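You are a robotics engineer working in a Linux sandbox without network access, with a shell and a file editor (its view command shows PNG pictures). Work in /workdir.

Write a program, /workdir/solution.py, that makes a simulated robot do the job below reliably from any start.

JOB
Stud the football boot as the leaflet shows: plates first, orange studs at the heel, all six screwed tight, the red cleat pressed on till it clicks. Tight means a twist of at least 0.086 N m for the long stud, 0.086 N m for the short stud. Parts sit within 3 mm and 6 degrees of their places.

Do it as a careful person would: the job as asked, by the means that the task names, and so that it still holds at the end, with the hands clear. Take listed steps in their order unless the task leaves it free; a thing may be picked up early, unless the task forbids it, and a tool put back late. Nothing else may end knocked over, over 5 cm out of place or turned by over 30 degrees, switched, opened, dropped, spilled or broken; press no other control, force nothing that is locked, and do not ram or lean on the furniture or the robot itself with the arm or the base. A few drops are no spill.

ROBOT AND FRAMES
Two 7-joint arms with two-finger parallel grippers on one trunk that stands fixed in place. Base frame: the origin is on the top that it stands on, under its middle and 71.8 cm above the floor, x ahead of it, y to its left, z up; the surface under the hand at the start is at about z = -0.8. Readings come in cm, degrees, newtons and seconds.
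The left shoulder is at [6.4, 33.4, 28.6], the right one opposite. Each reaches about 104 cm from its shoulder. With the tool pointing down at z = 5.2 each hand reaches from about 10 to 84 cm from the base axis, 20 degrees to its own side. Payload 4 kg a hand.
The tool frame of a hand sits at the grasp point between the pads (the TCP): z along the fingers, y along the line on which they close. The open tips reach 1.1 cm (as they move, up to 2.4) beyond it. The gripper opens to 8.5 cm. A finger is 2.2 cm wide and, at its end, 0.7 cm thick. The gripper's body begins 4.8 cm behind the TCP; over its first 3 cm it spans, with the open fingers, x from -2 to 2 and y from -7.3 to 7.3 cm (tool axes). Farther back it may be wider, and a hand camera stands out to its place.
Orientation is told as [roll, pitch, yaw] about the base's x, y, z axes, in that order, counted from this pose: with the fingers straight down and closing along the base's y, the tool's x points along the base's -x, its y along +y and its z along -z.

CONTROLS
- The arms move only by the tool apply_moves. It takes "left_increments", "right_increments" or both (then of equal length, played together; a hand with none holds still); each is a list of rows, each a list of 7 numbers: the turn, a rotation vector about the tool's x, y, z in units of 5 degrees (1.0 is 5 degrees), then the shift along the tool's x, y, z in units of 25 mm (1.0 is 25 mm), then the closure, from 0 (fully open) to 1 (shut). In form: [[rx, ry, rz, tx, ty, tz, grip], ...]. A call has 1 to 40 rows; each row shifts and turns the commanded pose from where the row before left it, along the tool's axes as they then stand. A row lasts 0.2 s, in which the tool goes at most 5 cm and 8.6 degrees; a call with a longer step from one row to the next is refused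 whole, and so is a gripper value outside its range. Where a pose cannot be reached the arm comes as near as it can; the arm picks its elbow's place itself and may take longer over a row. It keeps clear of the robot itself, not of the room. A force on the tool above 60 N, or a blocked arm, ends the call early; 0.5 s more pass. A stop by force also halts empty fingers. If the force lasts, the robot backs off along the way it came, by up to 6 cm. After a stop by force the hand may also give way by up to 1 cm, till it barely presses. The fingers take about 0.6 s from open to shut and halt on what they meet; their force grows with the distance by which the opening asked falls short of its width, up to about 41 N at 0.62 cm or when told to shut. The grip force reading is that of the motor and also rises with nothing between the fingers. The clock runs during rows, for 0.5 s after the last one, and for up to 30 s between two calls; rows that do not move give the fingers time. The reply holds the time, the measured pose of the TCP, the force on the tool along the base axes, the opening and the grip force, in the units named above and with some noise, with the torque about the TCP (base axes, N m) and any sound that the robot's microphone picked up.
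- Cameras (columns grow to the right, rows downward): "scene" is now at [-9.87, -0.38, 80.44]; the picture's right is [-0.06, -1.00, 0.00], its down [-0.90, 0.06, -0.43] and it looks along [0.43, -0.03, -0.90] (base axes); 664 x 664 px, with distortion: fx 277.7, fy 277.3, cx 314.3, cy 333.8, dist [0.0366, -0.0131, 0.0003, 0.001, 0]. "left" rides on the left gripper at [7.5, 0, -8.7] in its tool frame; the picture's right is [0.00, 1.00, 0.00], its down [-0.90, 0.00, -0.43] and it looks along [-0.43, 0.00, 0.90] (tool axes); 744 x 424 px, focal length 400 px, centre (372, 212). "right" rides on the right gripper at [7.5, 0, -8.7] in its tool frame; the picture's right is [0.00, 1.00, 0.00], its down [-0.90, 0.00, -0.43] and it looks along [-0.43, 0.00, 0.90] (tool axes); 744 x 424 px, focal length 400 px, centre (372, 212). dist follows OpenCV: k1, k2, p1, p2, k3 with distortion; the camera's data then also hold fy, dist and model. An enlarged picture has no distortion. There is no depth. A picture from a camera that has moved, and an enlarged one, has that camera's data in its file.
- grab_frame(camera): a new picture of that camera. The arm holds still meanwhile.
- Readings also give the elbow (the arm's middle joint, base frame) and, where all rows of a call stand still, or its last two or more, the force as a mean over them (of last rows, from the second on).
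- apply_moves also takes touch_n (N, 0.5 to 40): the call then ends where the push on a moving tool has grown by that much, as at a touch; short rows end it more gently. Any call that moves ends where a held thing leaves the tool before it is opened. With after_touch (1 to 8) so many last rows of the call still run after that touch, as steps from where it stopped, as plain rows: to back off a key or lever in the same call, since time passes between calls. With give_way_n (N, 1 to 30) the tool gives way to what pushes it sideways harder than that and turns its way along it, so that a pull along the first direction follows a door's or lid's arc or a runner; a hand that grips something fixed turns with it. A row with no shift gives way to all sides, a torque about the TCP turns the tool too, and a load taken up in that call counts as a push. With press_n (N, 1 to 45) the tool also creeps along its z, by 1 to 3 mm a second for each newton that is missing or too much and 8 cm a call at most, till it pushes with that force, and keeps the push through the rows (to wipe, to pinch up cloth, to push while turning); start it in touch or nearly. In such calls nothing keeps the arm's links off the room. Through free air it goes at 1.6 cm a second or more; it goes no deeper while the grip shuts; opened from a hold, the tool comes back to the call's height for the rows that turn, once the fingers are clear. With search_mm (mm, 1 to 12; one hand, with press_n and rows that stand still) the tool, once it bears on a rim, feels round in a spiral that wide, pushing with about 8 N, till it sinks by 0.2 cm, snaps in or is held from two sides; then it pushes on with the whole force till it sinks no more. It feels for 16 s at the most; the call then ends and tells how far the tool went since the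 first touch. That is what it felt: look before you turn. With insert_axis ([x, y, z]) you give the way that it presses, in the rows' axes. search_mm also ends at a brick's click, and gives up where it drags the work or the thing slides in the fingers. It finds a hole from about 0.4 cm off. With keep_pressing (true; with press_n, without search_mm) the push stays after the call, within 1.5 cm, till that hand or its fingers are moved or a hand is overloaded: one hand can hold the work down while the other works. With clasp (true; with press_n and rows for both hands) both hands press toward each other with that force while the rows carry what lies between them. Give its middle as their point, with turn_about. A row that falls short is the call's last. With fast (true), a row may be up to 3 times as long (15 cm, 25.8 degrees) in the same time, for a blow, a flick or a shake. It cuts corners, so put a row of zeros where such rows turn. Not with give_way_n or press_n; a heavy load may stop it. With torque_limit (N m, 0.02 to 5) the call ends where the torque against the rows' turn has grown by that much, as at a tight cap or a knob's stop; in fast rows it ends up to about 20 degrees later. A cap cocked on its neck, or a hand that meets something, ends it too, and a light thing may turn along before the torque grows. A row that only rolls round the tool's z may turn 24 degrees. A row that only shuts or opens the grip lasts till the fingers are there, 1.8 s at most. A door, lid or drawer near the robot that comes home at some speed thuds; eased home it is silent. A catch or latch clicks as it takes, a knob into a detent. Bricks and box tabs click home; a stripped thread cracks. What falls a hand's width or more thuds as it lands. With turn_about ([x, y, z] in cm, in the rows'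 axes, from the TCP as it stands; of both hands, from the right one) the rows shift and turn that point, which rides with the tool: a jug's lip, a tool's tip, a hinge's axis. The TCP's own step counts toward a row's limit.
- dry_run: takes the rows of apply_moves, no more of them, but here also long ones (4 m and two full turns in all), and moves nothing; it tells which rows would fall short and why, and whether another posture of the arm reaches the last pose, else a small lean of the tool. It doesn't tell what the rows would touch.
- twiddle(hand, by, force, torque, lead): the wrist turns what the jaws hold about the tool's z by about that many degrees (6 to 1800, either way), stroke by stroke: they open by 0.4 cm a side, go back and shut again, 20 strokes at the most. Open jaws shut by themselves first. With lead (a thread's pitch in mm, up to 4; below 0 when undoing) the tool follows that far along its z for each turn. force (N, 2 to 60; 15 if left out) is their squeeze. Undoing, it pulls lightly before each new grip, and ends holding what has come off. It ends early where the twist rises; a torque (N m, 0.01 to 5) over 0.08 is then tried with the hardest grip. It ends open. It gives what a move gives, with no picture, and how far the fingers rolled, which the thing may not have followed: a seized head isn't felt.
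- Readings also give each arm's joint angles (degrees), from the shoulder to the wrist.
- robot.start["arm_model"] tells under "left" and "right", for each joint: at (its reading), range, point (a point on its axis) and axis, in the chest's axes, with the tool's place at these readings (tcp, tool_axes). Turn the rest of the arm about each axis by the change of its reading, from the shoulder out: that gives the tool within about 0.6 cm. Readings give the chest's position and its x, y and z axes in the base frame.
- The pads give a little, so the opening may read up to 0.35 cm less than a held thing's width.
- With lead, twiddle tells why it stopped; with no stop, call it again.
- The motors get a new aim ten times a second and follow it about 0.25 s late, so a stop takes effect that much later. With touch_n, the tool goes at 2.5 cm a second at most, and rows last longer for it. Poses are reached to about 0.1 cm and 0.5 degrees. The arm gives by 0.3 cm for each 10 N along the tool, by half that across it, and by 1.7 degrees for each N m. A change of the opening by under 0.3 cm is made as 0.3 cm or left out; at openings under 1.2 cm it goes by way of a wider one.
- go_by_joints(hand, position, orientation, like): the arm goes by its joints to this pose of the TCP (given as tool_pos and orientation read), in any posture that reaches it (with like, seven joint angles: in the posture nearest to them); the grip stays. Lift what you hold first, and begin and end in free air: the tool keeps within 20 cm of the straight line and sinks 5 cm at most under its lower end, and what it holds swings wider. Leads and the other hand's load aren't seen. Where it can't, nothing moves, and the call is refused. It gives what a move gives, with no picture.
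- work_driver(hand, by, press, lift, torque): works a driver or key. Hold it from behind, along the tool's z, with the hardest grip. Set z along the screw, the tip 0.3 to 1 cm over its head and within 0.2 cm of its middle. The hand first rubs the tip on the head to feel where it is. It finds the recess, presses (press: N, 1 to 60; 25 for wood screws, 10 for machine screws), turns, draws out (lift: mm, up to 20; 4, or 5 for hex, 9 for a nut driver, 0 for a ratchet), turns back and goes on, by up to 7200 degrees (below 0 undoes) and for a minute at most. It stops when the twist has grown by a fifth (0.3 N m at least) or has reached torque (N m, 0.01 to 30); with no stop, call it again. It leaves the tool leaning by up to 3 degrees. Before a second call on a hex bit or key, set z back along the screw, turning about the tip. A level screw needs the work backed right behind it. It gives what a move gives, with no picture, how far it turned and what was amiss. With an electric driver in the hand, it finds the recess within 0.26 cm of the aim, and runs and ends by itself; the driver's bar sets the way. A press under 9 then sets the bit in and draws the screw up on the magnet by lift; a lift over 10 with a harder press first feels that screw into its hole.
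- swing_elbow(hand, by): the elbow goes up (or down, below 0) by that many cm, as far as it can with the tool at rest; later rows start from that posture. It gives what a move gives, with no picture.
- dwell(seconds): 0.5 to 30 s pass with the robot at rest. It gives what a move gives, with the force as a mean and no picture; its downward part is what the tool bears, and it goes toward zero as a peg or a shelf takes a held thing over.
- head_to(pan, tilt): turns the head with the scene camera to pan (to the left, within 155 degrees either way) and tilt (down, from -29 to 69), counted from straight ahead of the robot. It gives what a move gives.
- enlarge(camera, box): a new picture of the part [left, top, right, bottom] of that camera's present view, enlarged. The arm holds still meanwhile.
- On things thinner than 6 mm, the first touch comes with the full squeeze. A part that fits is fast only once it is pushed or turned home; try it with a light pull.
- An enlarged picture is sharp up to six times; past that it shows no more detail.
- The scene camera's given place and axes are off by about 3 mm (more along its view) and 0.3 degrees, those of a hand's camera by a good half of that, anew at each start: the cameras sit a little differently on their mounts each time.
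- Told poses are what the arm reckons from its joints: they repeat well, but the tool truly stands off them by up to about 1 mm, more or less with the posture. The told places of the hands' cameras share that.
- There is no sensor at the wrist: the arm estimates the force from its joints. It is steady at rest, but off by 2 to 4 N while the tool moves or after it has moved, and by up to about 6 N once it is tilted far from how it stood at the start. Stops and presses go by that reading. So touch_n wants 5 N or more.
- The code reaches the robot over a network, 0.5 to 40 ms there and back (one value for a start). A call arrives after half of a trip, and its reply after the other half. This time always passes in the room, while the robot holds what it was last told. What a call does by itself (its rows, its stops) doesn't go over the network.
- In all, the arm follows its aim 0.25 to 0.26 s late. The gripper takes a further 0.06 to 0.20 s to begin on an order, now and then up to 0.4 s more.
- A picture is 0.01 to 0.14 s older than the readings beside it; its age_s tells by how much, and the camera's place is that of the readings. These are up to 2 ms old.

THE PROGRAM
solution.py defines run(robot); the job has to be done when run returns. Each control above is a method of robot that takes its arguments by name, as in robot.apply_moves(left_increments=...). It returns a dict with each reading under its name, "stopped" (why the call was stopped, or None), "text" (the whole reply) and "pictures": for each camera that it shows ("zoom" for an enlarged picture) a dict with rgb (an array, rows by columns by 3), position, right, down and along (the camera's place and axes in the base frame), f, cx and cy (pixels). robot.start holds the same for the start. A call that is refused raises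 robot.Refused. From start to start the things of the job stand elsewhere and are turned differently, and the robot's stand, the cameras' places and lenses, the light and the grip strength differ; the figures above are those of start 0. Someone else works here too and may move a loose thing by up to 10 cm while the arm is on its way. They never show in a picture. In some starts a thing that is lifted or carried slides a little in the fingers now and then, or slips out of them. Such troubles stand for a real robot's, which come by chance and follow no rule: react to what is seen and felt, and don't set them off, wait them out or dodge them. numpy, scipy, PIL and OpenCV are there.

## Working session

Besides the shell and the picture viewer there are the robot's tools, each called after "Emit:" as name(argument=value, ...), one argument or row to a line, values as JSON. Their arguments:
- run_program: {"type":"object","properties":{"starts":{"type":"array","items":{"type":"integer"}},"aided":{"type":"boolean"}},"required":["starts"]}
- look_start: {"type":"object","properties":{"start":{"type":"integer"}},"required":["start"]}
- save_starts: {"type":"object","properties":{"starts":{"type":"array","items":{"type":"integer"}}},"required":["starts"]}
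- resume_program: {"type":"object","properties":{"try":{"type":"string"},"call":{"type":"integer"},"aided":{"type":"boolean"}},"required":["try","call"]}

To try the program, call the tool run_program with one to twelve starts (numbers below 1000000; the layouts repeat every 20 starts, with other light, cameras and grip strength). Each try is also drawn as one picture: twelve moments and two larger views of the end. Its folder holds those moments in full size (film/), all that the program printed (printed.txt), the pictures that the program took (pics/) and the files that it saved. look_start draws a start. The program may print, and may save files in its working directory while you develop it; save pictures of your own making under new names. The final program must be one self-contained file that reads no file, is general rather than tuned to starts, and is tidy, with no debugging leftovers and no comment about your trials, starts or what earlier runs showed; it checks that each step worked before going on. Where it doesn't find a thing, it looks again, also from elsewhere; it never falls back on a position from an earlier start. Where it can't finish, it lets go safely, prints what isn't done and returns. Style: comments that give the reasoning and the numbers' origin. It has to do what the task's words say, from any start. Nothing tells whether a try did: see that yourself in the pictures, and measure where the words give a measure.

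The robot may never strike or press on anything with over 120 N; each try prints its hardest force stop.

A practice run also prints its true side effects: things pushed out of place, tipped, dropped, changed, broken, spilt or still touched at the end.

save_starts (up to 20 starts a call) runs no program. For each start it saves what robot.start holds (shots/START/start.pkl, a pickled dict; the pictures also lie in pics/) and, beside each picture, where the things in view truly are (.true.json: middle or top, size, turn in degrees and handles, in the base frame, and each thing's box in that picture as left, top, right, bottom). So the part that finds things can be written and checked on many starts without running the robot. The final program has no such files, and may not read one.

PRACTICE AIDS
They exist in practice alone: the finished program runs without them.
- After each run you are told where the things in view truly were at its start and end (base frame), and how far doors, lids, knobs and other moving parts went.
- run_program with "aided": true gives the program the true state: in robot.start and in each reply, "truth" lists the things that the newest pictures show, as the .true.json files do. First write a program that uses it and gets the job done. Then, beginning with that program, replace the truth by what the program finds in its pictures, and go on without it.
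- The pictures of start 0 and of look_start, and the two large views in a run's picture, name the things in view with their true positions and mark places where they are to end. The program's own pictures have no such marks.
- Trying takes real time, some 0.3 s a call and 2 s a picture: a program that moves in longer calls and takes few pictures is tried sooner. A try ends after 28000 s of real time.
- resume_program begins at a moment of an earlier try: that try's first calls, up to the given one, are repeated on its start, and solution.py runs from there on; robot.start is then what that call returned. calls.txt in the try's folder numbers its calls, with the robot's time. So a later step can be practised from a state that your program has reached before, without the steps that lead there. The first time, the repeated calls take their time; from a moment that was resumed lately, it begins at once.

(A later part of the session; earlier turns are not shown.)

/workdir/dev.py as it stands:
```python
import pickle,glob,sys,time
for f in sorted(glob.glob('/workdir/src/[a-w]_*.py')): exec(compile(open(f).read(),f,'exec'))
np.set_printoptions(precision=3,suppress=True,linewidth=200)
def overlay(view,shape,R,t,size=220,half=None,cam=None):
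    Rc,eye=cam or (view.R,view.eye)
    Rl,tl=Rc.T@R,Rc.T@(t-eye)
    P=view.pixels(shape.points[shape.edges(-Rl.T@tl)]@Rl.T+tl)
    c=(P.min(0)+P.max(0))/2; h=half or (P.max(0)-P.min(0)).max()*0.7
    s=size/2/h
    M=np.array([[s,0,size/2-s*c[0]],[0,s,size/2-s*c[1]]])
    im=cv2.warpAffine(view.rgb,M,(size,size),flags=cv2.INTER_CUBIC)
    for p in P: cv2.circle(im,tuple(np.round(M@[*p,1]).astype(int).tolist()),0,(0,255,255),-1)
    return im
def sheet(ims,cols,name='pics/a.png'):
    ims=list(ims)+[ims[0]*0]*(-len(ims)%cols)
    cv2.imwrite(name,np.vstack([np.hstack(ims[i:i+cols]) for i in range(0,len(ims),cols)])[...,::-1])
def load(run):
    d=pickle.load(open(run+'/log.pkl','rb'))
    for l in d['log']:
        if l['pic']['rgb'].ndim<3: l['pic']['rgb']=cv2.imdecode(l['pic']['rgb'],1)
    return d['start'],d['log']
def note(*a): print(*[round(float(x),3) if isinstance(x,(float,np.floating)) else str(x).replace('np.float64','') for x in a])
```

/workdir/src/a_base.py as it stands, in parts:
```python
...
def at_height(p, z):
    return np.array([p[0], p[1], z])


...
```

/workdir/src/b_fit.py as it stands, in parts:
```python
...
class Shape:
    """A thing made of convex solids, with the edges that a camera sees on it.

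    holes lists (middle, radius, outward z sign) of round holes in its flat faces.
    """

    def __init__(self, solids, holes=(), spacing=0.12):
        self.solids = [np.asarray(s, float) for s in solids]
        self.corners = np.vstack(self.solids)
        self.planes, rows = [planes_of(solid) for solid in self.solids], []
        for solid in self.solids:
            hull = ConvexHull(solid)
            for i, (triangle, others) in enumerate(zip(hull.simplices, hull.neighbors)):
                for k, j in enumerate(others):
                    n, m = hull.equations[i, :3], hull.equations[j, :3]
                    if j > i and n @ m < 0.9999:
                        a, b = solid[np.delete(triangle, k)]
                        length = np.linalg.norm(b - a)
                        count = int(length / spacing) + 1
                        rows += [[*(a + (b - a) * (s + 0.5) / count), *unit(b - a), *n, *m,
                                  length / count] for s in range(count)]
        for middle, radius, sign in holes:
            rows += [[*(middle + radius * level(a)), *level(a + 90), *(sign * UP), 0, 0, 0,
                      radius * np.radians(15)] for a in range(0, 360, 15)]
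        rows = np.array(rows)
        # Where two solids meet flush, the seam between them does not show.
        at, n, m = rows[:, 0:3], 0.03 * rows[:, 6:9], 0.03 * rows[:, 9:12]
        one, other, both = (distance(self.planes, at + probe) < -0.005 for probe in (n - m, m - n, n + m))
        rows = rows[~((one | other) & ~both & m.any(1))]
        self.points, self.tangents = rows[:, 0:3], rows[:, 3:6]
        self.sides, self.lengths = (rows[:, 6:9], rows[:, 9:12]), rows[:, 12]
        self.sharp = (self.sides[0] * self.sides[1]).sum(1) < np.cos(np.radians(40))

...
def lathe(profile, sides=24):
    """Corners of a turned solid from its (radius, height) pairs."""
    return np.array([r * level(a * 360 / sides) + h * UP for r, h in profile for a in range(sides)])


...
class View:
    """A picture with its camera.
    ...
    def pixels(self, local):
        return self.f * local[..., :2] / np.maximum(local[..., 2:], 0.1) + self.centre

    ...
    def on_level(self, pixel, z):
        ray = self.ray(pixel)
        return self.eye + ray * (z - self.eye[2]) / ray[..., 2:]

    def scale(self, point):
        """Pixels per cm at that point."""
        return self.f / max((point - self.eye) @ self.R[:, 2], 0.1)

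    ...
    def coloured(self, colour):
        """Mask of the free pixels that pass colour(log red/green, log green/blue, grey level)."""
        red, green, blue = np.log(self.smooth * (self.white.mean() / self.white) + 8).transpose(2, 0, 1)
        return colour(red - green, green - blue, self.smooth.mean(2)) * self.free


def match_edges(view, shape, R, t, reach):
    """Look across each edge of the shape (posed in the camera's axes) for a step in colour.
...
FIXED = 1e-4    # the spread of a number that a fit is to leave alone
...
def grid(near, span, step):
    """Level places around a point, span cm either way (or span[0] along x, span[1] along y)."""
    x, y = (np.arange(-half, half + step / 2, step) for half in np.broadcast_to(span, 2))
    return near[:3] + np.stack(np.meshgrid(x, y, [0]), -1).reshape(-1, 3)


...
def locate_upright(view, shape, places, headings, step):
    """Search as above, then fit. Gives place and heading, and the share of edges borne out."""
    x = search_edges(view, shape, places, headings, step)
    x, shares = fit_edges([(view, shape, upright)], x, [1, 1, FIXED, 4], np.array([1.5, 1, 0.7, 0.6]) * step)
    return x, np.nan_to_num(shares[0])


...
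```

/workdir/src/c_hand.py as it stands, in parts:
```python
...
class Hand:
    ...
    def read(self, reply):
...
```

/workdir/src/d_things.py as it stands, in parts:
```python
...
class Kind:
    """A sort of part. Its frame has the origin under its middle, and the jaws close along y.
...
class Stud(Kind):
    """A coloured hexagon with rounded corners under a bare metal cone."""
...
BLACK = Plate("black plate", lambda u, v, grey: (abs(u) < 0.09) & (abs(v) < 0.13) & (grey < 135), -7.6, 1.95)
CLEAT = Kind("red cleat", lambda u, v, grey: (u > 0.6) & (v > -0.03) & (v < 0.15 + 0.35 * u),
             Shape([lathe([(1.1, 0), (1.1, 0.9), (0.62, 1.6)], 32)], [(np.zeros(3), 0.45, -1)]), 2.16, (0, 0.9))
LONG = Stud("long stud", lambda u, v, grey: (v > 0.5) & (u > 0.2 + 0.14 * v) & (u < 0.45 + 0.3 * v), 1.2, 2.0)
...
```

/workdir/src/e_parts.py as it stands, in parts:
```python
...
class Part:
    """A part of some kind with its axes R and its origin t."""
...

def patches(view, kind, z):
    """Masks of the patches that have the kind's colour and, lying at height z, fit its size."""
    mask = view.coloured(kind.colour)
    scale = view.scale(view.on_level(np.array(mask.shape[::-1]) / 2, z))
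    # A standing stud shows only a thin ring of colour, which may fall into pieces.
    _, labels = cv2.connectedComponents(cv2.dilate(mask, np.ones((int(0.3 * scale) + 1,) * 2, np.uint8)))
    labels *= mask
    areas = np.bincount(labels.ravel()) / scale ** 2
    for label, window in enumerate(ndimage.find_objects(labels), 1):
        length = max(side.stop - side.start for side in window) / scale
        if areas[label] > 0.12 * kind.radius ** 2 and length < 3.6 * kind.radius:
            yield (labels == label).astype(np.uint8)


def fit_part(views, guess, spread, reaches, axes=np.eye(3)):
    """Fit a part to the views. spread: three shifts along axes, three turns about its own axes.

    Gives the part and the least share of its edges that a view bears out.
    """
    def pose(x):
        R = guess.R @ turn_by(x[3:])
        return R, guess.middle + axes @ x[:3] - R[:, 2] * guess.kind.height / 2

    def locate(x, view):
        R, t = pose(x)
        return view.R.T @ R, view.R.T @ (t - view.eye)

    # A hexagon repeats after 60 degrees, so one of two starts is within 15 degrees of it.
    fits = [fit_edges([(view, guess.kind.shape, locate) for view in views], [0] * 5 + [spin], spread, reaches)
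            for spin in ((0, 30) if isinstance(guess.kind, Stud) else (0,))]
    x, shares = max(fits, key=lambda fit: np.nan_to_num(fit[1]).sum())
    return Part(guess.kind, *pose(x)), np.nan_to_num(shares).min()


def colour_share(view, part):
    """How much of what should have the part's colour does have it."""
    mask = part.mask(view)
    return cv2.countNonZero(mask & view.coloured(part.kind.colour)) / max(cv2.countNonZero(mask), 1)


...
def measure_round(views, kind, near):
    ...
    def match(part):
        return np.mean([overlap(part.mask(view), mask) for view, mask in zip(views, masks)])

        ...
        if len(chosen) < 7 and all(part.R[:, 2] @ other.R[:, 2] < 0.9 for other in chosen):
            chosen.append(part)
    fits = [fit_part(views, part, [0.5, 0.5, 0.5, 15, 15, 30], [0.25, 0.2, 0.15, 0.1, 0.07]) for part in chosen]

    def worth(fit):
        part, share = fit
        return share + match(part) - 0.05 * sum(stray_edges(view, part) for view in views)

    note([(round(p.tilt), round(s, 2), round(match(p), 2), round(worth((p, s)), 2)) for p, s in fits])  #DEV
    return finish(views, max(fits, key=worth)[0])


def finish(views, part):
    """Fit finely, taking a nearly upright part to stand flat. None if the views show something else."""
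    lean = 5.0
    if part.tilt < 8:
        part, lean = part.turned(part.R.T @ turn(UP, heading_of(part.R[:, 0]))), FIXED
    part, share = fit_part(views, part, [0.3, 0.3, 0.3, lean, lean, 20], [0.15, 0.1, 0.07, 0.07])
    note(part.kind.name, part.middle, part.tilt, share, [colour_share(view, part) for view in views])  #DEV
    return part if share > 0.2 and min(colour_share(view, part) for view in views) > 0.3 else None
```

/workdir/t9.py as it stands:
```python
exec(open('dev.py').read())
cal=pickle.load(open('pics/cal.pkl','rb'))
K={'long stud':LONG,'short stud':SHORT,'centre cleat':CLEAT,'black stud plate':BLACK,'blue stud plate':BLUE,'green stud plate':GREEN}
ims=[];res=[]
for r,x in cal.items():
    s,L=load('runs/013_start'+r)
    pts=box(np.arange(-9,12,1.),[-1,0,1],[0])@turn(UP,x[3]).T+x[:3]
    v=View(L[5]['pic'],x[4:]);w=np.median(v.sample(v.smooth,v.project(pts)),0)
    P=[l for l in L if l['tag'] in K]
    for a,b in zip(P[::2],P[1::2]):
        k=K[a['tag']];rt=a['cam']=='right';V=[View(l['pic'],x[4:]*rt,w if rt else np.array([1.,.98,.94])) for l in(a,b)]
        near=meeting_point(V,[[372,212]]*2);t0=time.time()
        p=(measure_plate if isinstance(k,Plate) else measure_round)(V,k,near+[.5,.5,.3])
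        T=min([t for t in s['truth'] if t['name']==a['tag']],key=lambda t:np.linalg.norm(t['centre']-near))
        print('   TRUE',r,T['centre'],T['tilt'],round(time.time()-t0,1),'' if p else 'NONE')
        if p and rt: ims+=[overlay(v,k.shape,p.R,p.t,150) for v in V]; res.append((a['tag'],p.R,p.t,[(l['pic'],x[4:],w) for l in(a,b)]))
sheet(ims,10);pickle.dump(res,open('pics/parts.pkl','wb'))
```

View /workdir/pics/a.png

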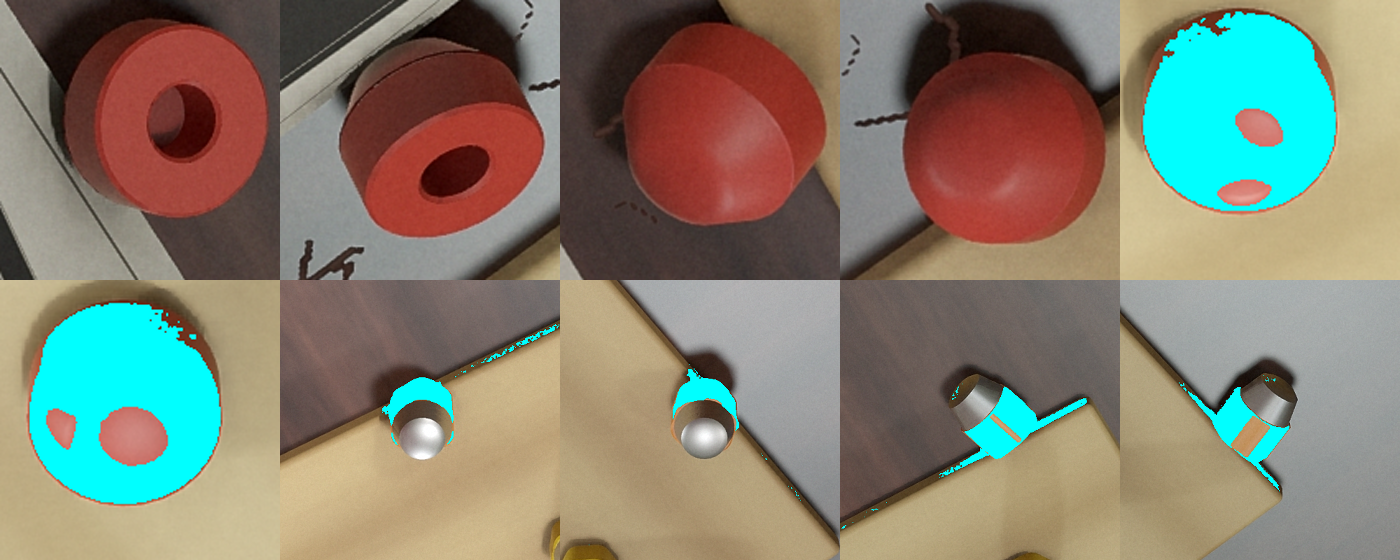

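```bash
cd /workdir && python - <<'EOF'
s=open('src/e_parts.py').read()
i=s.index('def patches');j=s.index('def fit_part')
s=s[:i]+'''def patches(view, kind, z):
    """Masks of the patches of the kind's colour that, lying at height z, are about its size.

    The clearest comes first. A standing stud shows only a thin ring of colour, which may fall
    into pieces, so a patch is a disc with much more of the colour than the ring around it.
    """
    mask = view.coloured(kind.colour)
    radius = 1.3 * kind.radius * view.scale(view.on_level(np.array(mask.shape[::-1]) / 2, z))
    away = np.hypot(*np.mgrid[-int(2 * radius):int(2 * radius) + 1, -int(2 * radius):int(2 * radius) + 1]) / radius
    kernel = np.where(away < 1, 1 - 0.3 * away ** 2, -1.0 * (away < 2)) / (np.pi * radius ** 2)
    worth = cv2.filter2D(mask.astype(np.float32), -1, kernel, borderType=cv2.BORDER_CONSTANT)
    while worth.max() > 0.03:
        peak = cv2.minMaxLoc(worth)[3]
        cv2.circle(worth, peak, int(1.5 * radius), 0, -1)
        yield mask & cv2.circle(np.zeros_like(mask), peak, int(radius), 1, -1)


'''+s[j:]
s=s.replace('''    note([(round(p.tilt), round(s, 2), round(match(p), 2), round(worth((p, s)), 2)) for p, s in fits])  #DEV''','''    note(sorted([(round(worth((p, s)), 2), round(p.tilt)) for p, s in fits])[::-1][:4])  #DEV''')
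s=s.replace("[colour_share(view, part) for view in views])  #DEV","min(colour_share(view, part) for view in views))  #DEV")
open('src/e_parts.py','w').write(s)
s=open('src/b_fit.py').read()
s=s.replace("radius * np.radians(15)] for a","3 * radius * np.radians(15)] for a").replace("np.cos(np.radians(40))","np.cos(np.radians(30))")
s=s.replace("of round holes in its flat faces.\n","of round holes in its flat faces. Their rims\n    count threefold: they are what has to meet the posts, and tell top from bottom.\n")
open('src/b_fit.py','w').write(s)
s=open('src/d_things.py').read()
s=s.replace("(u > 0.6) & (v > -0.03) & (v < 0.15 + 0.35 * u)","(u > np.minimum(0.6, 0.95 - grey / 250)) & (v > -0.03) & (v < 0.7 * u - 0.05)").replace("(0.62, 1.6)","(0.55, 1.6)").replace("0.45, -1","0.43, -1")
open('src/d_things.py','w').write(s)
EOF
python t9.py | grep -B1 -A1 "cleat\|NONE" | grep -v '^--' | cut -c1-130
cat > t11.py <<'EOF'
exec(open('dev.py').read())
res=pickle.load(open('pics/parts.pkl','rb'))
for tag,mk,d in(('long stud',lambda d:Stud('',None,d[4],2.0,d),[.8,.88,.78,.55,1.2]),('short stud',lambda d:Stud('',None,d[4],1.5,d),[.8,.88,.78,.55,.8]),('centre cleat',lambda d:Kind('',None,Shape([lathe([(d[0],0),(d[0],d[1]),(d[2],1.6)],32)],[(np.zeros(3),d[3],-1)]),0,0),[1.1,.9,.55,.43])):
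    E=[([View(*a) for a in A],Part(mk(d),R,t)) for g,R,t,A in res if g==tag];d=np.array(d)
    def score(d):
        s=mk(d).shape;tot=[]
        for V,P in E:
          for v in V:
            R,t=v.R.T@P.R,v.R.T@(P.t-v.eye);p,n,px,ln,cl=match_edges(v,s,R,t,.05)
            m=((v.pixels(p@R.T+t)-px)*n).sum(1)*t[2]/v.f
            tot.append(np.average(cl*np.exp(-(m/.025)**2),weights=ln))
        return np.mean(tot)
    for it in range(4):
        for k in range(len(d)):
            c=d[k]+np.arange(-.05,.051,.01);d[k]=c[np.argmax([score(np.r_[d[:k],e,d[k+1:]]) for e in c])]
        E=[(V,fit_part(V,Part(mk(d),P.R,P.t),[.3,.3,.3]+[5 if P.tilt else FIXED]*2+[20],[.1,.07,.05])[0]) for V,P in E]
    print(tag,d,score(d))
EOF
python t11.py
```

```text
[((1.79), 2), ((1.55), 178), ((1.33), 42), ((1.28), 42)]
red cleat [ 40.277 -23.623   1.09 ] 0.0 0.718 0.959
   TRUE 5 [40.1, -23.7, 1.2] 0 0.5 
[((1.5), 1), ((1.21), 177), ((1.13), 38), ((1.11), 40)]
red cleat [ 33.117 -16.361   1.609] 0.0 0.588 0.91
   TRUE 11 [33.2, -16.3, 1.6] 0 0.5 
[((1.75), 2), ((1.53), 178), ((1.38), 175), ((1.29), 46)]
red cleat [ 40.667 -25.67    1.357] 0.0 0.805 0.919
   TRUE 14 [40.6, -25.6, 1.3] 0 0.4 
[((1.73), 31), ((1.37), 152), ((1.33), 14), ((1.31), 38)]
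red cleat [ 38.686 -19.251   0.818] 30.294 0.806 0.962
   TRUE 18 [38.8, -19.2, 0.8] 33 0.5 
[((1.41), 150), ((1.16), 34), ((0.84), 84), ((0.84), 5)]
red cleat [ 40.95  -15.935   0.882] 147.403 0.813 0.876
   TRUE 19 [41.0, -16.0, 0.8] 148 0.4 
long stud [0.82 0.89 0.8  0.55 1.2 ] 0.6227190569899543
short stud [0.84 0.9  0.8  0.49 0.84] 0.6899188588166884
centre cleat [1.11 0.84 0.54 0.42] 0.5966618738921643
```

```bash
cd /workdir && cat > t12.py <<'EOF'
exec(open('dev.py').read())
D=[]
for r in('5','11','14','18','19'):
    s,L=load('runs/013_start'+r); T={t['name']:t for t in s['truth']}['football boot leaflet'];D.append((View(L[0]['pic']),T))
for d,h in((13.5,26.5),(14,26.2),(14.5,26.),(14.85,25.7),(14.5,26.5),(15,26.2),(15.3,26.5),(15.5,25.5)):
    S=Shape([[[x, y, z] for x, z in ((0, 0), (d, h), (d+.1, h-.1)) for y in (-21, 21)]],spacing=1.0);o=[]
    for v,T in D:
        x,sh=locate_upright(v,S,grid(at_height(T['centre'],T['foot_top_z'][0])-[9.6,0,0],2,.4),T['yaw']+90+np.arange(-2,3),.4);o.append((x[0]-T['centre'][0]+9.65,x[3]-T['yaw']-90,sh))
    print(d,h,np.mean(o,0),np.std(o,0))
EOF
python t12.py
```

```text
13.5 26.5 [1.224 0.169 0.603] [0.462 0.765 0.08 ]
14 26.2 [ 0.809 -0.038  0.72 ] [0.769 0.306 0.057]
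14.5 26.0 [ 0.352 -0.367  0.654] [0.626 0.575 0.136]
14.85 25.7 [ 0.321 -1.214  0.509] [0.412 0.778 0.106]
14.5 26.5 [ 0.14  -0.177  0.74 ] [0.258 0.303 0.135]
15 26.2 [ 0.148 -0.312  0.757] [0.25  0.231 0.176]
15.3 26.5 [-0.368 -0.104  0.756] [0.257 0.221 0.076]
15.5 25.5 [ 0.333 -0.646  0.55 ] [0.421 0.77  0.153]
```

```bash
cd /workdir && ls -la . src runs && cat src/a_base.py src/b_fit.py
```

```text
.:
total 112
drwxr-xr-x  7 agent agent  4096 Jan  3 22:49 .
drwxr-xr-x 22 root  root   4096 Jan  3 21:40 ..
-rw-r--r--  1 agent agent  1199 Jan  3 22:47 dev.py
-rw-r--r--  1 agent agent   496 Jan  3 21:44 mont.py
-rw-r--r--  1 agent agent   668 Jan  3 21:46 mt.py
drwxr-xr-x  2 agent agent  4096 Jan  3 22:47 pics
drwxr-xr-x 18 agent agent  4096 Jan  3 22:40 runs
drwxr-xr-x 34 agent agent  4096 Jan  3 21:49 shots
-rw-r--r--  1 agent agent 23719 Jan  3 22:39 solution.py
drwxr-xr-x  2 agent agent  4096 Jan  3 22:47 src
drwxr-xr-x  3 agent agent  4096 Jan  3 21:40 start0
-rw-r--r--  1 agent agent   796 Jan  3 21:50 t1.py
-rw-r--r--  1 agent agent   762 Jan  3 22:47 t10.py
-rw-r--r--  1 agent agent  1095 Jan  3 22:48 t11.py
-rw-r--r--  1 agent agent   648 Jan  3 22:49 t12.py
-rw-r--r--  1 agent agent   882 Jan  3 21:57 t2.py
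-rw-r--r--  1 agent agent  1809 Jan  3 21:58 t3.py
-rw-r--r--  1 agent agent  2484 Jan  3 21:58 t4.py
-rw-r--r--  1 agent agent   795 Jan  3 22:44 t5.py
-rw-r--r--  1 agent agent   982 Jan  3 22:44 t6.py
-rw-r--r--  1 agent agent  1303 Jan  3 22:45 t7.py
-rw-r--r--  1 agent agent  1196 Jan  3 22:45 t8.py
-rw-r--r--  1 agent agent  1163 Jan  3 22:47 t9.py

runs:
total 72
drwxr-xr-x 18 agent agent 4096 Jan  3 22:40 .
drwxr-xr-x  7 agent agent 4096 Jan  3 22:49 ..
drwxr-xr-x  4 agent agent 4096 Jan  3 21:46 002_start0
drwxr-xr-x  4 agent agent 4096 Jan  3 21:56 004_start0
drwxr-xr-x  4 agent agent 4096 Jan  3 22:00 005_start0
drwxr-xr-x  4 agent agent 4096 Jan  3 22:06 006_start0
drwxr-xr-x  3 agent agent 4096 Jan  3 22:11 007_start0
drwxr-xr-x  4 agent agent 4096 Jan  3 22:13 008_start0
drwxr-xr-x  4 agent agent 4096 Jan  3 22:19 009_start0
drwxr-xr-x  4 agent agent 4096 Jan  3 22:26 010_start0
drwxr-xr-x  4 agent agent 4096 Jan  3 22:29 011_start0
drwxr-xr-x  4 agent agent 4096 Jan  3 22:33 012_start0
drwxr-xr-x  4 agent agent 4096 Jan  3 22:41 013_start1
drwxr-xr-x  4 agent agent 4096 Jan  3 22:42 013_start11
drwxr-xr-x  4 agent agent 4096 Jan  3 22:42 013_start14
drwxr-xr-x  4 agent agent 4096 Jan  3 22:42 013_start18
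drwxr-xr-x  4 agent agent 4096 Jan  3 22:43 013_start19
drwxr-xr-x  4 agent agent 4096 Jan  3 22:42 013_start5

src:
total 88
drwxr-xr-x 2 agent agent  4096 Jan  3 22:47 .
drwxr-xr-x 7 agent agent  4096 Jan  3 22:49 ..
-rw-r--r-- 1 agent agent  4435 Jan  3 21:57 a_base.py
-rw-r--r-- 1 agent agent 13427 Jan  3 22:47 b_fit.py
-rw-r--r-- 1 agent agent  7480 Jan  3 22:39 c_hand.py
-rw-r--r-- 1 agent agent  3946 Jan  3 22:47 d_things.py
-rw-r--r-- 1 agent agent  7345 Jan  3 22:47 e_parts.py
-rw-r--r-- 1 agent agent  1906 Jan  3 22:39 x_collect.py
-rw-r--r-- 1 agent agent  2666 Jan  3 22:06 x_hand0.py
-rw-r--r-- 1 agent agent   955 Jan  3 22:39 x_log.py
-rw-r--r-- 1 agent agent  2192 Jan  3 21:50 x_run1.py
-rw-r--r-- 1 agent agent  2342 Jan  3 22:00 x_run2.py
-rw-r--r-- 1 agent agent  2211 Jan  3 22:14 x_run3.py
-rw-r--r-- 1 agent agent  1442 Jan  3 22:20 x_run4.py
-rw-r--r-- 1 agent agent  1396 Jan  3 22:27 x_run5.py
-rw-r--r-- 1 agent agent  1423 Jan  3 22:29 x_run6.py
import itertools

import cv2
import numpy as np
from scipy import ndimage
from scipy.optimize import least_squares
from scipy.spatial import ConvexHull
from scipy.spatial.transform import Rotation

UP = np.array([0.0, 0.0, 1.0])
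FINGERS_DOWN = np.diag([-1.0, 1.0, -1.0])


class Trouble(Exception):
    """A step did not work; the message says which."""


# ---------------------------------------------------------------- geometry

def unit(v):
    v = np.asarray(v, float)
    return v / np.linalg.norm(v, axis=-1, keepdims=True)


def turn(axis, degrees):
    return Rotation.from_rotvec(unit(axis) * np.radians(degrees)).as_matrix()


def turn_by(vector):
    """Rotation matrix of a rotation vector in degrees."""
    return cv2.Rodrigues(np.radians(np.asarray(vector, float)))[0]


def turn_between(a, b):
    """Rotation vector (degrees, in a's axes) that takes the axes a to the axes b."""
    return np.degrees(Rotation.from_matrix(a.T @ b).as_rotvec())


def level(heading):
    return np.array([np.cos(np.radians(heading)), np.sin(np.radians(heading)), 0.0])


def heading_of(v):
    return float(np.degrees(np.arctan2(v[1], v[0])))


def wrap(angle, period=360.0):
    return (angle + period / 2) % period - period / 2


def down(yaw):
    """Tool axes with the fingers straight down; the camera looks toward heading yaw."""
    return turn(UP, yaw) @ FINGERS_DOWN


def at_height(p, z):
    return np.array([p[0], p[1], z])


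# ---------------------------------------------------------------- the arms

class Chain:
    """Kinematics of one arm, from robot.start["arm_model"]."""

    def __init__(self, model, chest):
        self.zero = np.array(model["at"], float)
        self.low, self.high = np.array(model["range"], float).T
        self.points = np.array(model["point"], float) + chest
        self.axes = unit(model["axis"])
        self.tcp = np.array(model["tcp"], float) + chest
        self.tool = np.array(model["tool_axes"], float).T

    def forward(self, q):
        """TCP, tool axes, and each joint's point and axis at the angles q."""
        R, t = np.eye(3), np.zeros(3)
        points, axes = np.empty((7, 3)), np.empty((7, 3))
        for i in range(7):
            points[i], axes[i] = R @ self.points[i] + t, R @ self.axes[i]
            step = turn_by(axes[i] * (q[i] - self.zero[i]))
            R, t = step @ R, step @ (t - points[i]) + points[i]
        return R @ self.tcp + t, R @ self.tool, points, axes

    def solve(self, p, R, seed, swivel=0.0):
        """Angles that reach the pose with the third joint at swivel, or None.

        With the third joint at 0 the elbow stands straight above the line from
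        shoulder to wrist, well clear of the head's pole and of the table.
        """
        q = np.array(seed, float)
        q[2] = swivel
        free = [0, 1, 3, 4, 5, 6]
        for _ in range(60):
            tcp, tool, points, axes = self.forward(q)
            miss = np.r_[(p - tcp) / 30, cv2.Rodrigues(R @ tool.T)[0].ravel()]
            if np.abs(miss).max() < 1e-3:
                q = wrap(q)
                return q
            J = np.vstack([np.cross(axes, tcp - points).T / 30, axes.T])[:, free]
            step = np.degrees(np.linalg.solve(J.T @ J + 1e-4 * np.eye(6), J.T @ miss))
            q[free] += step * min(1.0, 25 / np.abs(step).max())
        return None

    def slack(self, q):
        """Degrees to the nearest joint limit."""
        return float(min((q - self.low).min(), (self.high - q).min()))

    def posture(self, p, R):
        """An elbow-up posture for the pose with room to the joint limits, or None."""
        wrist = p - R[:, 2] * np.linalg.norm(self.tcp - self.points[5])
        base = heading_of(wrist - self.points[0]) * self.axes[0][2]
        best, best_worth = None, -np.inf
        seed = [base, 15, 0, 110, 10, 55, 0]
        for swivel in (0, 20, -20, 40, -40):
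            q = self.solve(p, R, seed, swivel)
            if q is None:
                continue
            if swivel == 0:
                seed = q
            flipped = wrap(q * [1, 1, 1, 1, 1, -1, 1] + [0, 0, 0, 0, 180, 0, 180])
            for option in (q, flipped):
                worth = min(self.slack(option), 12) - abs(swivel) / 8 - abs(option[4]) / 100
                if self.slack(option) > 1 and worth > best_worth:
                    best, best_worth = option, worth
            if best_worth > 9:
                break
        return best


# ---------------------------------------------------------------- shapes

def planes_of(solid):
    return np.unique(ConvexHull(solid).equations.round(4), axis=0)


def distance(solids, points):
    """How far at least each point is from the solids, given by their planes; below 0 inside."""
    return np.min([(points @ planes[:, :3].T + planes[:, 3]).max(1) for planes in solids], axis=0)


class Shape:
    """A thing made of convex solids, with the edges that a camera sees on it.

    holes lists (middle, radius, outward z sign) of round holes in its flat faces. Their rims
    count threefold: they are what has to meet the posts, and tell top from bottom.
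    """

    def __init__(self, solids, holes=(), spacing=0.12):
        self.solids = [np.asarray(s, float) for s in solids]
        self.corners = np.vstack(self.solids)
        self.planes, rows = [planes_of(solid) for solid in self.solids], []
        for solid in self.solids:
            hull = ConvexHull(solid)
            for i, (triangle, others) in enumerate(zip(hull.simplices, hull.neighbors)):
                for k, j in enumerate(others):
                    n, m = hull.equations[i, :3], hull.equations[j, :3]
                    if j > i and n @ m < 0.9999:
                        a, b = solid[np.delete(triangle, k)]
                        length = np.linalg.norm(b - a)
                        count = int(length / spacing) + 1
                        rows += [[*(a + (b - a) * (s + 0.5) / count), *unit(b - a), *n, *m,
                                  length / count] for s in range(count)]
        for middle, radius, sign in holes:
            rows += [[*(middle + radius * level(a)), *level(a + 90), *(sign * UP), 0, 0, 0,
                      3 * radius * np.radians(15)] for a in range(0, 360, 15)]
        rows = np.array(rows)
        # Where two solids meet flush, the seam between them does not show.
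        at, n, m = rows[:, 0:3], 0.03 * rows[:, 6:9], 0.03 * rows[:, 9:12]
        one, other, both = (distance(self.planes, at + probe) < -0.005 for probe in (n - m, m - n, n + m))
        rows = rows[~((one | other) & ~both & m.any(1))]
        self.points, self.tangents = rows[:, 0:3], rows[:, 3:6]
        self.sides, self.lengths = (rows[:, 6:9], rows[:, 9:12]), rows[:, 12]
        self.sharp = (self.sides[0] * self.sides[1]).sum(1) < np.cos(np.radians(30))

    def hides(self, points, eye):
        """Which of the points lie inside or behind the shape, seen from the eye."""
        hidden = np.zeros(len(points), bool)
        for planes in self.planes:
            height = points @ planes[:, :3].T + planes[:, 3] + 0.015
            rate = (eye - points) @ planes[:, :3].T + 1e-12
            enters = np.where(rate < 0, -height / rate, 0).max(1).clip(0)
            leaves = np.where(rate > 0, -height / rate, 1).min(1)
            hidden |= enters < leaves
        return hidden

    def edges(self, eye):
        """Indices of the outline and crease points seen from the eye."""
        first, second = (((eye - self.points) * n).sum(1) > 0 for n in self.sides)
        seen = np.flatnonzero((first != second) | (self.sharp & first))
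        return seen[~self.hides(self.points[seen], eye)]


def box(x, y, z):
    return np.array(list(itertools.product(x, y, z)), float)


def lathe(profile, sides=24):
    """Corners of a turned solid from its (radius, height) pairs."""
    return np.array([r * level(a * 360 / sides) + h * UP for r, h in profile for a in range(sides)])


# ---------------------------------------------------------------- pictures

class View:
    """A picture with its camera.

    mount corrects the told pose (cm and degrees in the camera's axes); white is the colour
    in which this camera shows a white thing.
    """

    def __init__(self, picture, mount=np.zeros(6), white=np.ones(3)):
        self.rgb, self.white = np.ascontiguousarray(picture["rgb"]), white
        self.f = picture["f"]
        self.centre = np.array([picture["cx"], picture["cy"]]) - 0.5
        u, _, vt = np.linalg.svd(np.c_[picture["right"], picture["down"], picture["along"]])
        self.told = u @ vt, np.array(picture["position"], float)
        self.R, self.eye = self.corrected(mount)
        self.smooth = cv2.GaussianBlur(self.rgb.astype(np.float32), (0, 0), 0.9)
        self.free = np.ones(self.rgb.shape[:2], np.uint8)

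    def corrected(self, mount):
        R, eye = self.told
        return R @ turn_by(mount[3:]), eye + R @ mount[:3]

    def pixels(self, local):
        return self.f * local[..., :2] / np.maximum(local[..., 2:], 0.1) + self.centre

    def project(self, points):
        return self.pixels((np.asarray(points) - self.eye) @ self.R)

    def ray(self, pixel):
        flat = (np.asarray(pixel, float) - self.centre) / self.f
        return unit(flat @ self.R[:, :2].T + self.R[:, 2])

    def on_level(self, pixel, z):
        ray = self.ray(pixel)
        return self.eye + ray * (z - self.eye[2]) / ray[..., 2:]

    def scale(self, point):
        """Pixels per cm at that point."""
        return self.f / max((point - self.eye) @ self.R[:, 2], 0.1)

    def sample(self, image, pixels):
        grid = np.asarray(pixels, np.float32)
        flat = grid.reshape(grid.shape[0], -1, 2)
        out = cv2.remap(image, flat, None, cv2.INTER_LINEAR, borderMode=cv2.BORDER_REPLICATE)
        return out.reshape(grid.shape[:-1] + image.shape[2:])

    def shows(self, pixels, border=3):
        rows, columns = self.free.shape
        inside = ((pixels > border) & (pixels < [columns - border, rows - border])).all(-1)
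        return inside & (self.sample(self.free, pixels) > 0)

    def paint(self, image, solids, value=1, rim=0):
        """Fill the solids' outlines, widened by rim pixels."""
        for solid in solids:
            outline = cv2.convexHull(np.round(self.project(solid) * 8).astype(np.int32))
            cv2.fillConvexPoly(image, outline, value, shift=3)
            if rim >= 1:
                cv2.polylines(image, [outline], True, value, int(2 * rim), shift=3)
        return image

    def coloured(self, colour):
        """Mask of the free pixels that pass colour(log red/green, log green/blue, grey level)."""
        red, green, blue = np.log(self.smooth * (self.white.mean() / self.white) + 8).transpose(2, 0, 1)
        return colour(red - green, green - blue, self.smooth.mean(2)) * self.free


def match_edges(view, shape, R, t, reach):
    """Look across each edge of the shape (posed in the camera's axes) for a step in colour.

    Gives the model points, the edges' normals, the pixels found, and for each point the
    length of edge that it stands for and how clear its step is (0 to 1).
    """
    seen = shape.edges(-R.T @ t)
    here = view.pixels(shape.points[seen] @ R.T + t)
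    if len(seen):
        shown = view.shows(here)
        seen, here = seen[shown], here[shown]
    if len(seen) == 0:
        return None
    points, scale = shape.points[seen], view.f / t[2]
    along = (view.pixels((points + 0.01 * shape.tangents[seen]) @ R.T + t) - here) * 100 + 1e-9
    length = shape.lengths[seen] * np.linalg.norm(along, axis=1) / scale
    along = unit(along)
    normal = along[:, ::-1] * [1, -1]
    span = max(reach * scale, 2.0)
    offsets = np.arange(-round(span * 2) - 2, round(span * 2) + 3) / 2
    line = here[:, None] + normal[:, None] * offsets[:, None]
    colours = sum(view.sample(view.smooth, line + along[:, None] * s) for s in (-1.2, 0, 1.2)) / 3
    # Dividing by the root of the brightness lets edges in shade count like lit ones.
    step = np.linalg.norm(colours[:, 2:] - colours[:, :-2], axis=2)
    step *= np.sqrt(120 / (colours[:, 1:-1].mean(2) + 20))
    before, middle, after = step[:, :-2], step[:, 1:-1], step[:, 2:]
    peaks = (middle >= before) & (middle > after)
    worth = peaks * np.sqrt(middle) * np.exp(-0.7 * (offsets[2:-2] / span) ** 2)
    pick = np.arange(len(seen)), worth.argmax(1)
    a, b, c = before[pick], middle[pick], after[pick]
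    shift = offsets[2:-2][pick[1]] + np.clip(0.25 * (a - c) / (a - 2 * b + c - 1e-6), -0.5, 0.5)
    clear = np.clip((b - 2.0) / 6.0, 0, 1) * peaks[pick]
    return points, normal, here + normal * shift[:, None], length, clear


FIXED = 1e-4    # the spread of a number that a fit is to leave alone


def fit_edges(sights, x0, spread, reaches):
    """Adjust the numbers x till the shapes' edges lie on the pictures' edges.

    sights lists (view, shape, locate), where locate(x, view) gives the shape's axes and
    origin in that camera's axes. spread tells how far each number may be off x0, reaches
    how far (cm) to look for an edge in each round. Gives x and, for each sight, the share
    of its edges that the picture bears out (nan if none are in the picture).
    """
    x0, spread = np.array(x0, float), np.array(spread, float)
    x = x0.copy()
    for reach in reaches:
        found = [match_edges(view, shape, *locate(x, view), reach) for view, shape, locate in sights]
        used = [(sight, match) for sight, match in zip(sights, found) if match is not None]
        if not used:
            return x, np.full(len(sights), np.nan)

        def misses(x):
            out = []
            for (view, _, locate), (points, normal, pixels, _, _) in used:
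                R, t = locate(x, view)
                local = points @ R.T + t
                out.append(((view.pixels(local) - pixels) * normal).sum(1) * local[:, 2] / view.f)
            return out

        # An edge is found to 0.3 mm or a pixel, anew on each stretch three times that long.
        errors = [max(0.03, locate(x, view)[1][2] / view.f) for (view, _, locate), _ in used]
        trust = np.concatenate([match[3] * match[4] / (3 * error ** 3)
                                for (_, match), error in zip(used, errors)])
        miss = np.concatenate(misses(x))
        J = np.array([(np.concatenate(misses(x + d)) - miss) * 100 for d in np.diag(spread) / 100]).T
        step = np.zeros(len(x))
        for _ in range(5):
            weight = trust / (1 + ((miss + J @ step) / (reach / 3)) ** 2)
            step = -np.linalg.solve(J.T @ (J * weight[:, None]) + np.eye(len(x)),
                                    J.T @ (weight * miss) + (x - x0) / spread)
        x = x + step * spread
    left = iter(misses(x))
    shares = [np.nan if match is None else
              np.average(match[4] * (np.abs(next(left)) < 0.6 * reaches[-1]), weights=match[3] + 1e-9)
              for match in found]
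    return x, np.array(shares)


def upright(x, view):
    """For fit_edges: a thing that stands at x[:3], turned to the heading x[3]."""
    return view.R.T @ turn(UP, x[3]), view.R.T @ (x[:3] - view.eye)


def grid(near, span, step):
    """Level places around a point, span cm either way (or span[0] along x, span[1] along y)."""
    x, y = (np.arange(-half, half + step / 2, step) for half in np.broadcast_to(span, 2))
    return near[:3] + np.stack(np.meshgrid(x, y, [0]), -1).reshape(-1, 3)


def search_edges(view, shape, places, headings, step):
    """Try an upright shape at all the places, which lie step cm apart, and at each heading.

    Gives the place and heading where most of its edges have a parallel edge in the picture.
    """
    near = places.mean(0)
    gx, gy = (cv2.Sobel(view.smooth, cv2.CV_32F, *order, scale=1 / 8) for order in ((1, 0), (0, 1)))
    field = np.dstack([(gx * gx - gy * gy).sum(2), (2 * gx * gy).sum(2), (gx * gx + gy * gy).sum(2)])
    # A slope of 2.5 grey levels a pixel stands out from grain; steeper ones count no more.
    field = field[..., :2] / (field[..., 2:] + 3 * 2.5 ** 2) * view.free[..., None]
    field = cv2.GaussianBlur(field, (0, 0), 0.6 * step * view.scale(near))
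    field[[0, -1]] = field[:, [0, -1]] = 0
    local = ((places - view.eye) @ view.R).astype(np.float32)
    best, best_worth = None, -np.inf
    for heading in headings:
        R, t = upright(np.r_[near, heading], view)
        seen = shape.edges(-R.T @ t)
        shown = view.shows(view.pixels(shape.points[seen] @ R.T + t))
        if shown.any() and np.ptp(places, axis=0).max() < 5:
            seen = seen[shown]
        run = np.cumsum(shape.lengths[seen])
        seen = seen[np.searchsorted(run, np.linspace(0, run[-1], 90, endpoint=False))]
        points = shape.points[seen] @ R.T
        along = view.pixels(points + t + 0.01 * shape.tangents[seen] @ R.T) - view.pixels(points + t)
        twice = 2 * np.arctan2(along[:, 1], along[:, 0])
        found = view.sample(field, view.pixels(local[:, None] + points.astype(np.float32)))
        worth = -found.reshape(len(places), -1) @ np.c_[np.cos(twice), np.sin(twice)].ravel()
        if worth.max() > best_worth:
            best, best_worth = np.r_[places[worth.argmax()], heading], worth.max()
    return best


def locate_upright(view, shape, places, headings, step):
    """Search as above, then fit. Gives place and heading, and the share of edges borne out."""
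    x = search_edges(view, shape, places, headings, step)
    x, shares = fit_edges([(view, shape, upright)], x, [1, 1, FIXED, 4], np.array([1.5, 1, 0.7, 0.6]) * step)
    return x, np.nan_to_num(shares[0])


def meeting_point(views, pixels):
    """The point nearest to the rays through one pixel of each view."""
    across = [np.eye(3) - np.outer(ray, ray) for ray in map(View.ray, views, pixels)]
    return np.linalg.solve(sum(across), sum(a @ view.eye for a, view in zip(across, views)))
```

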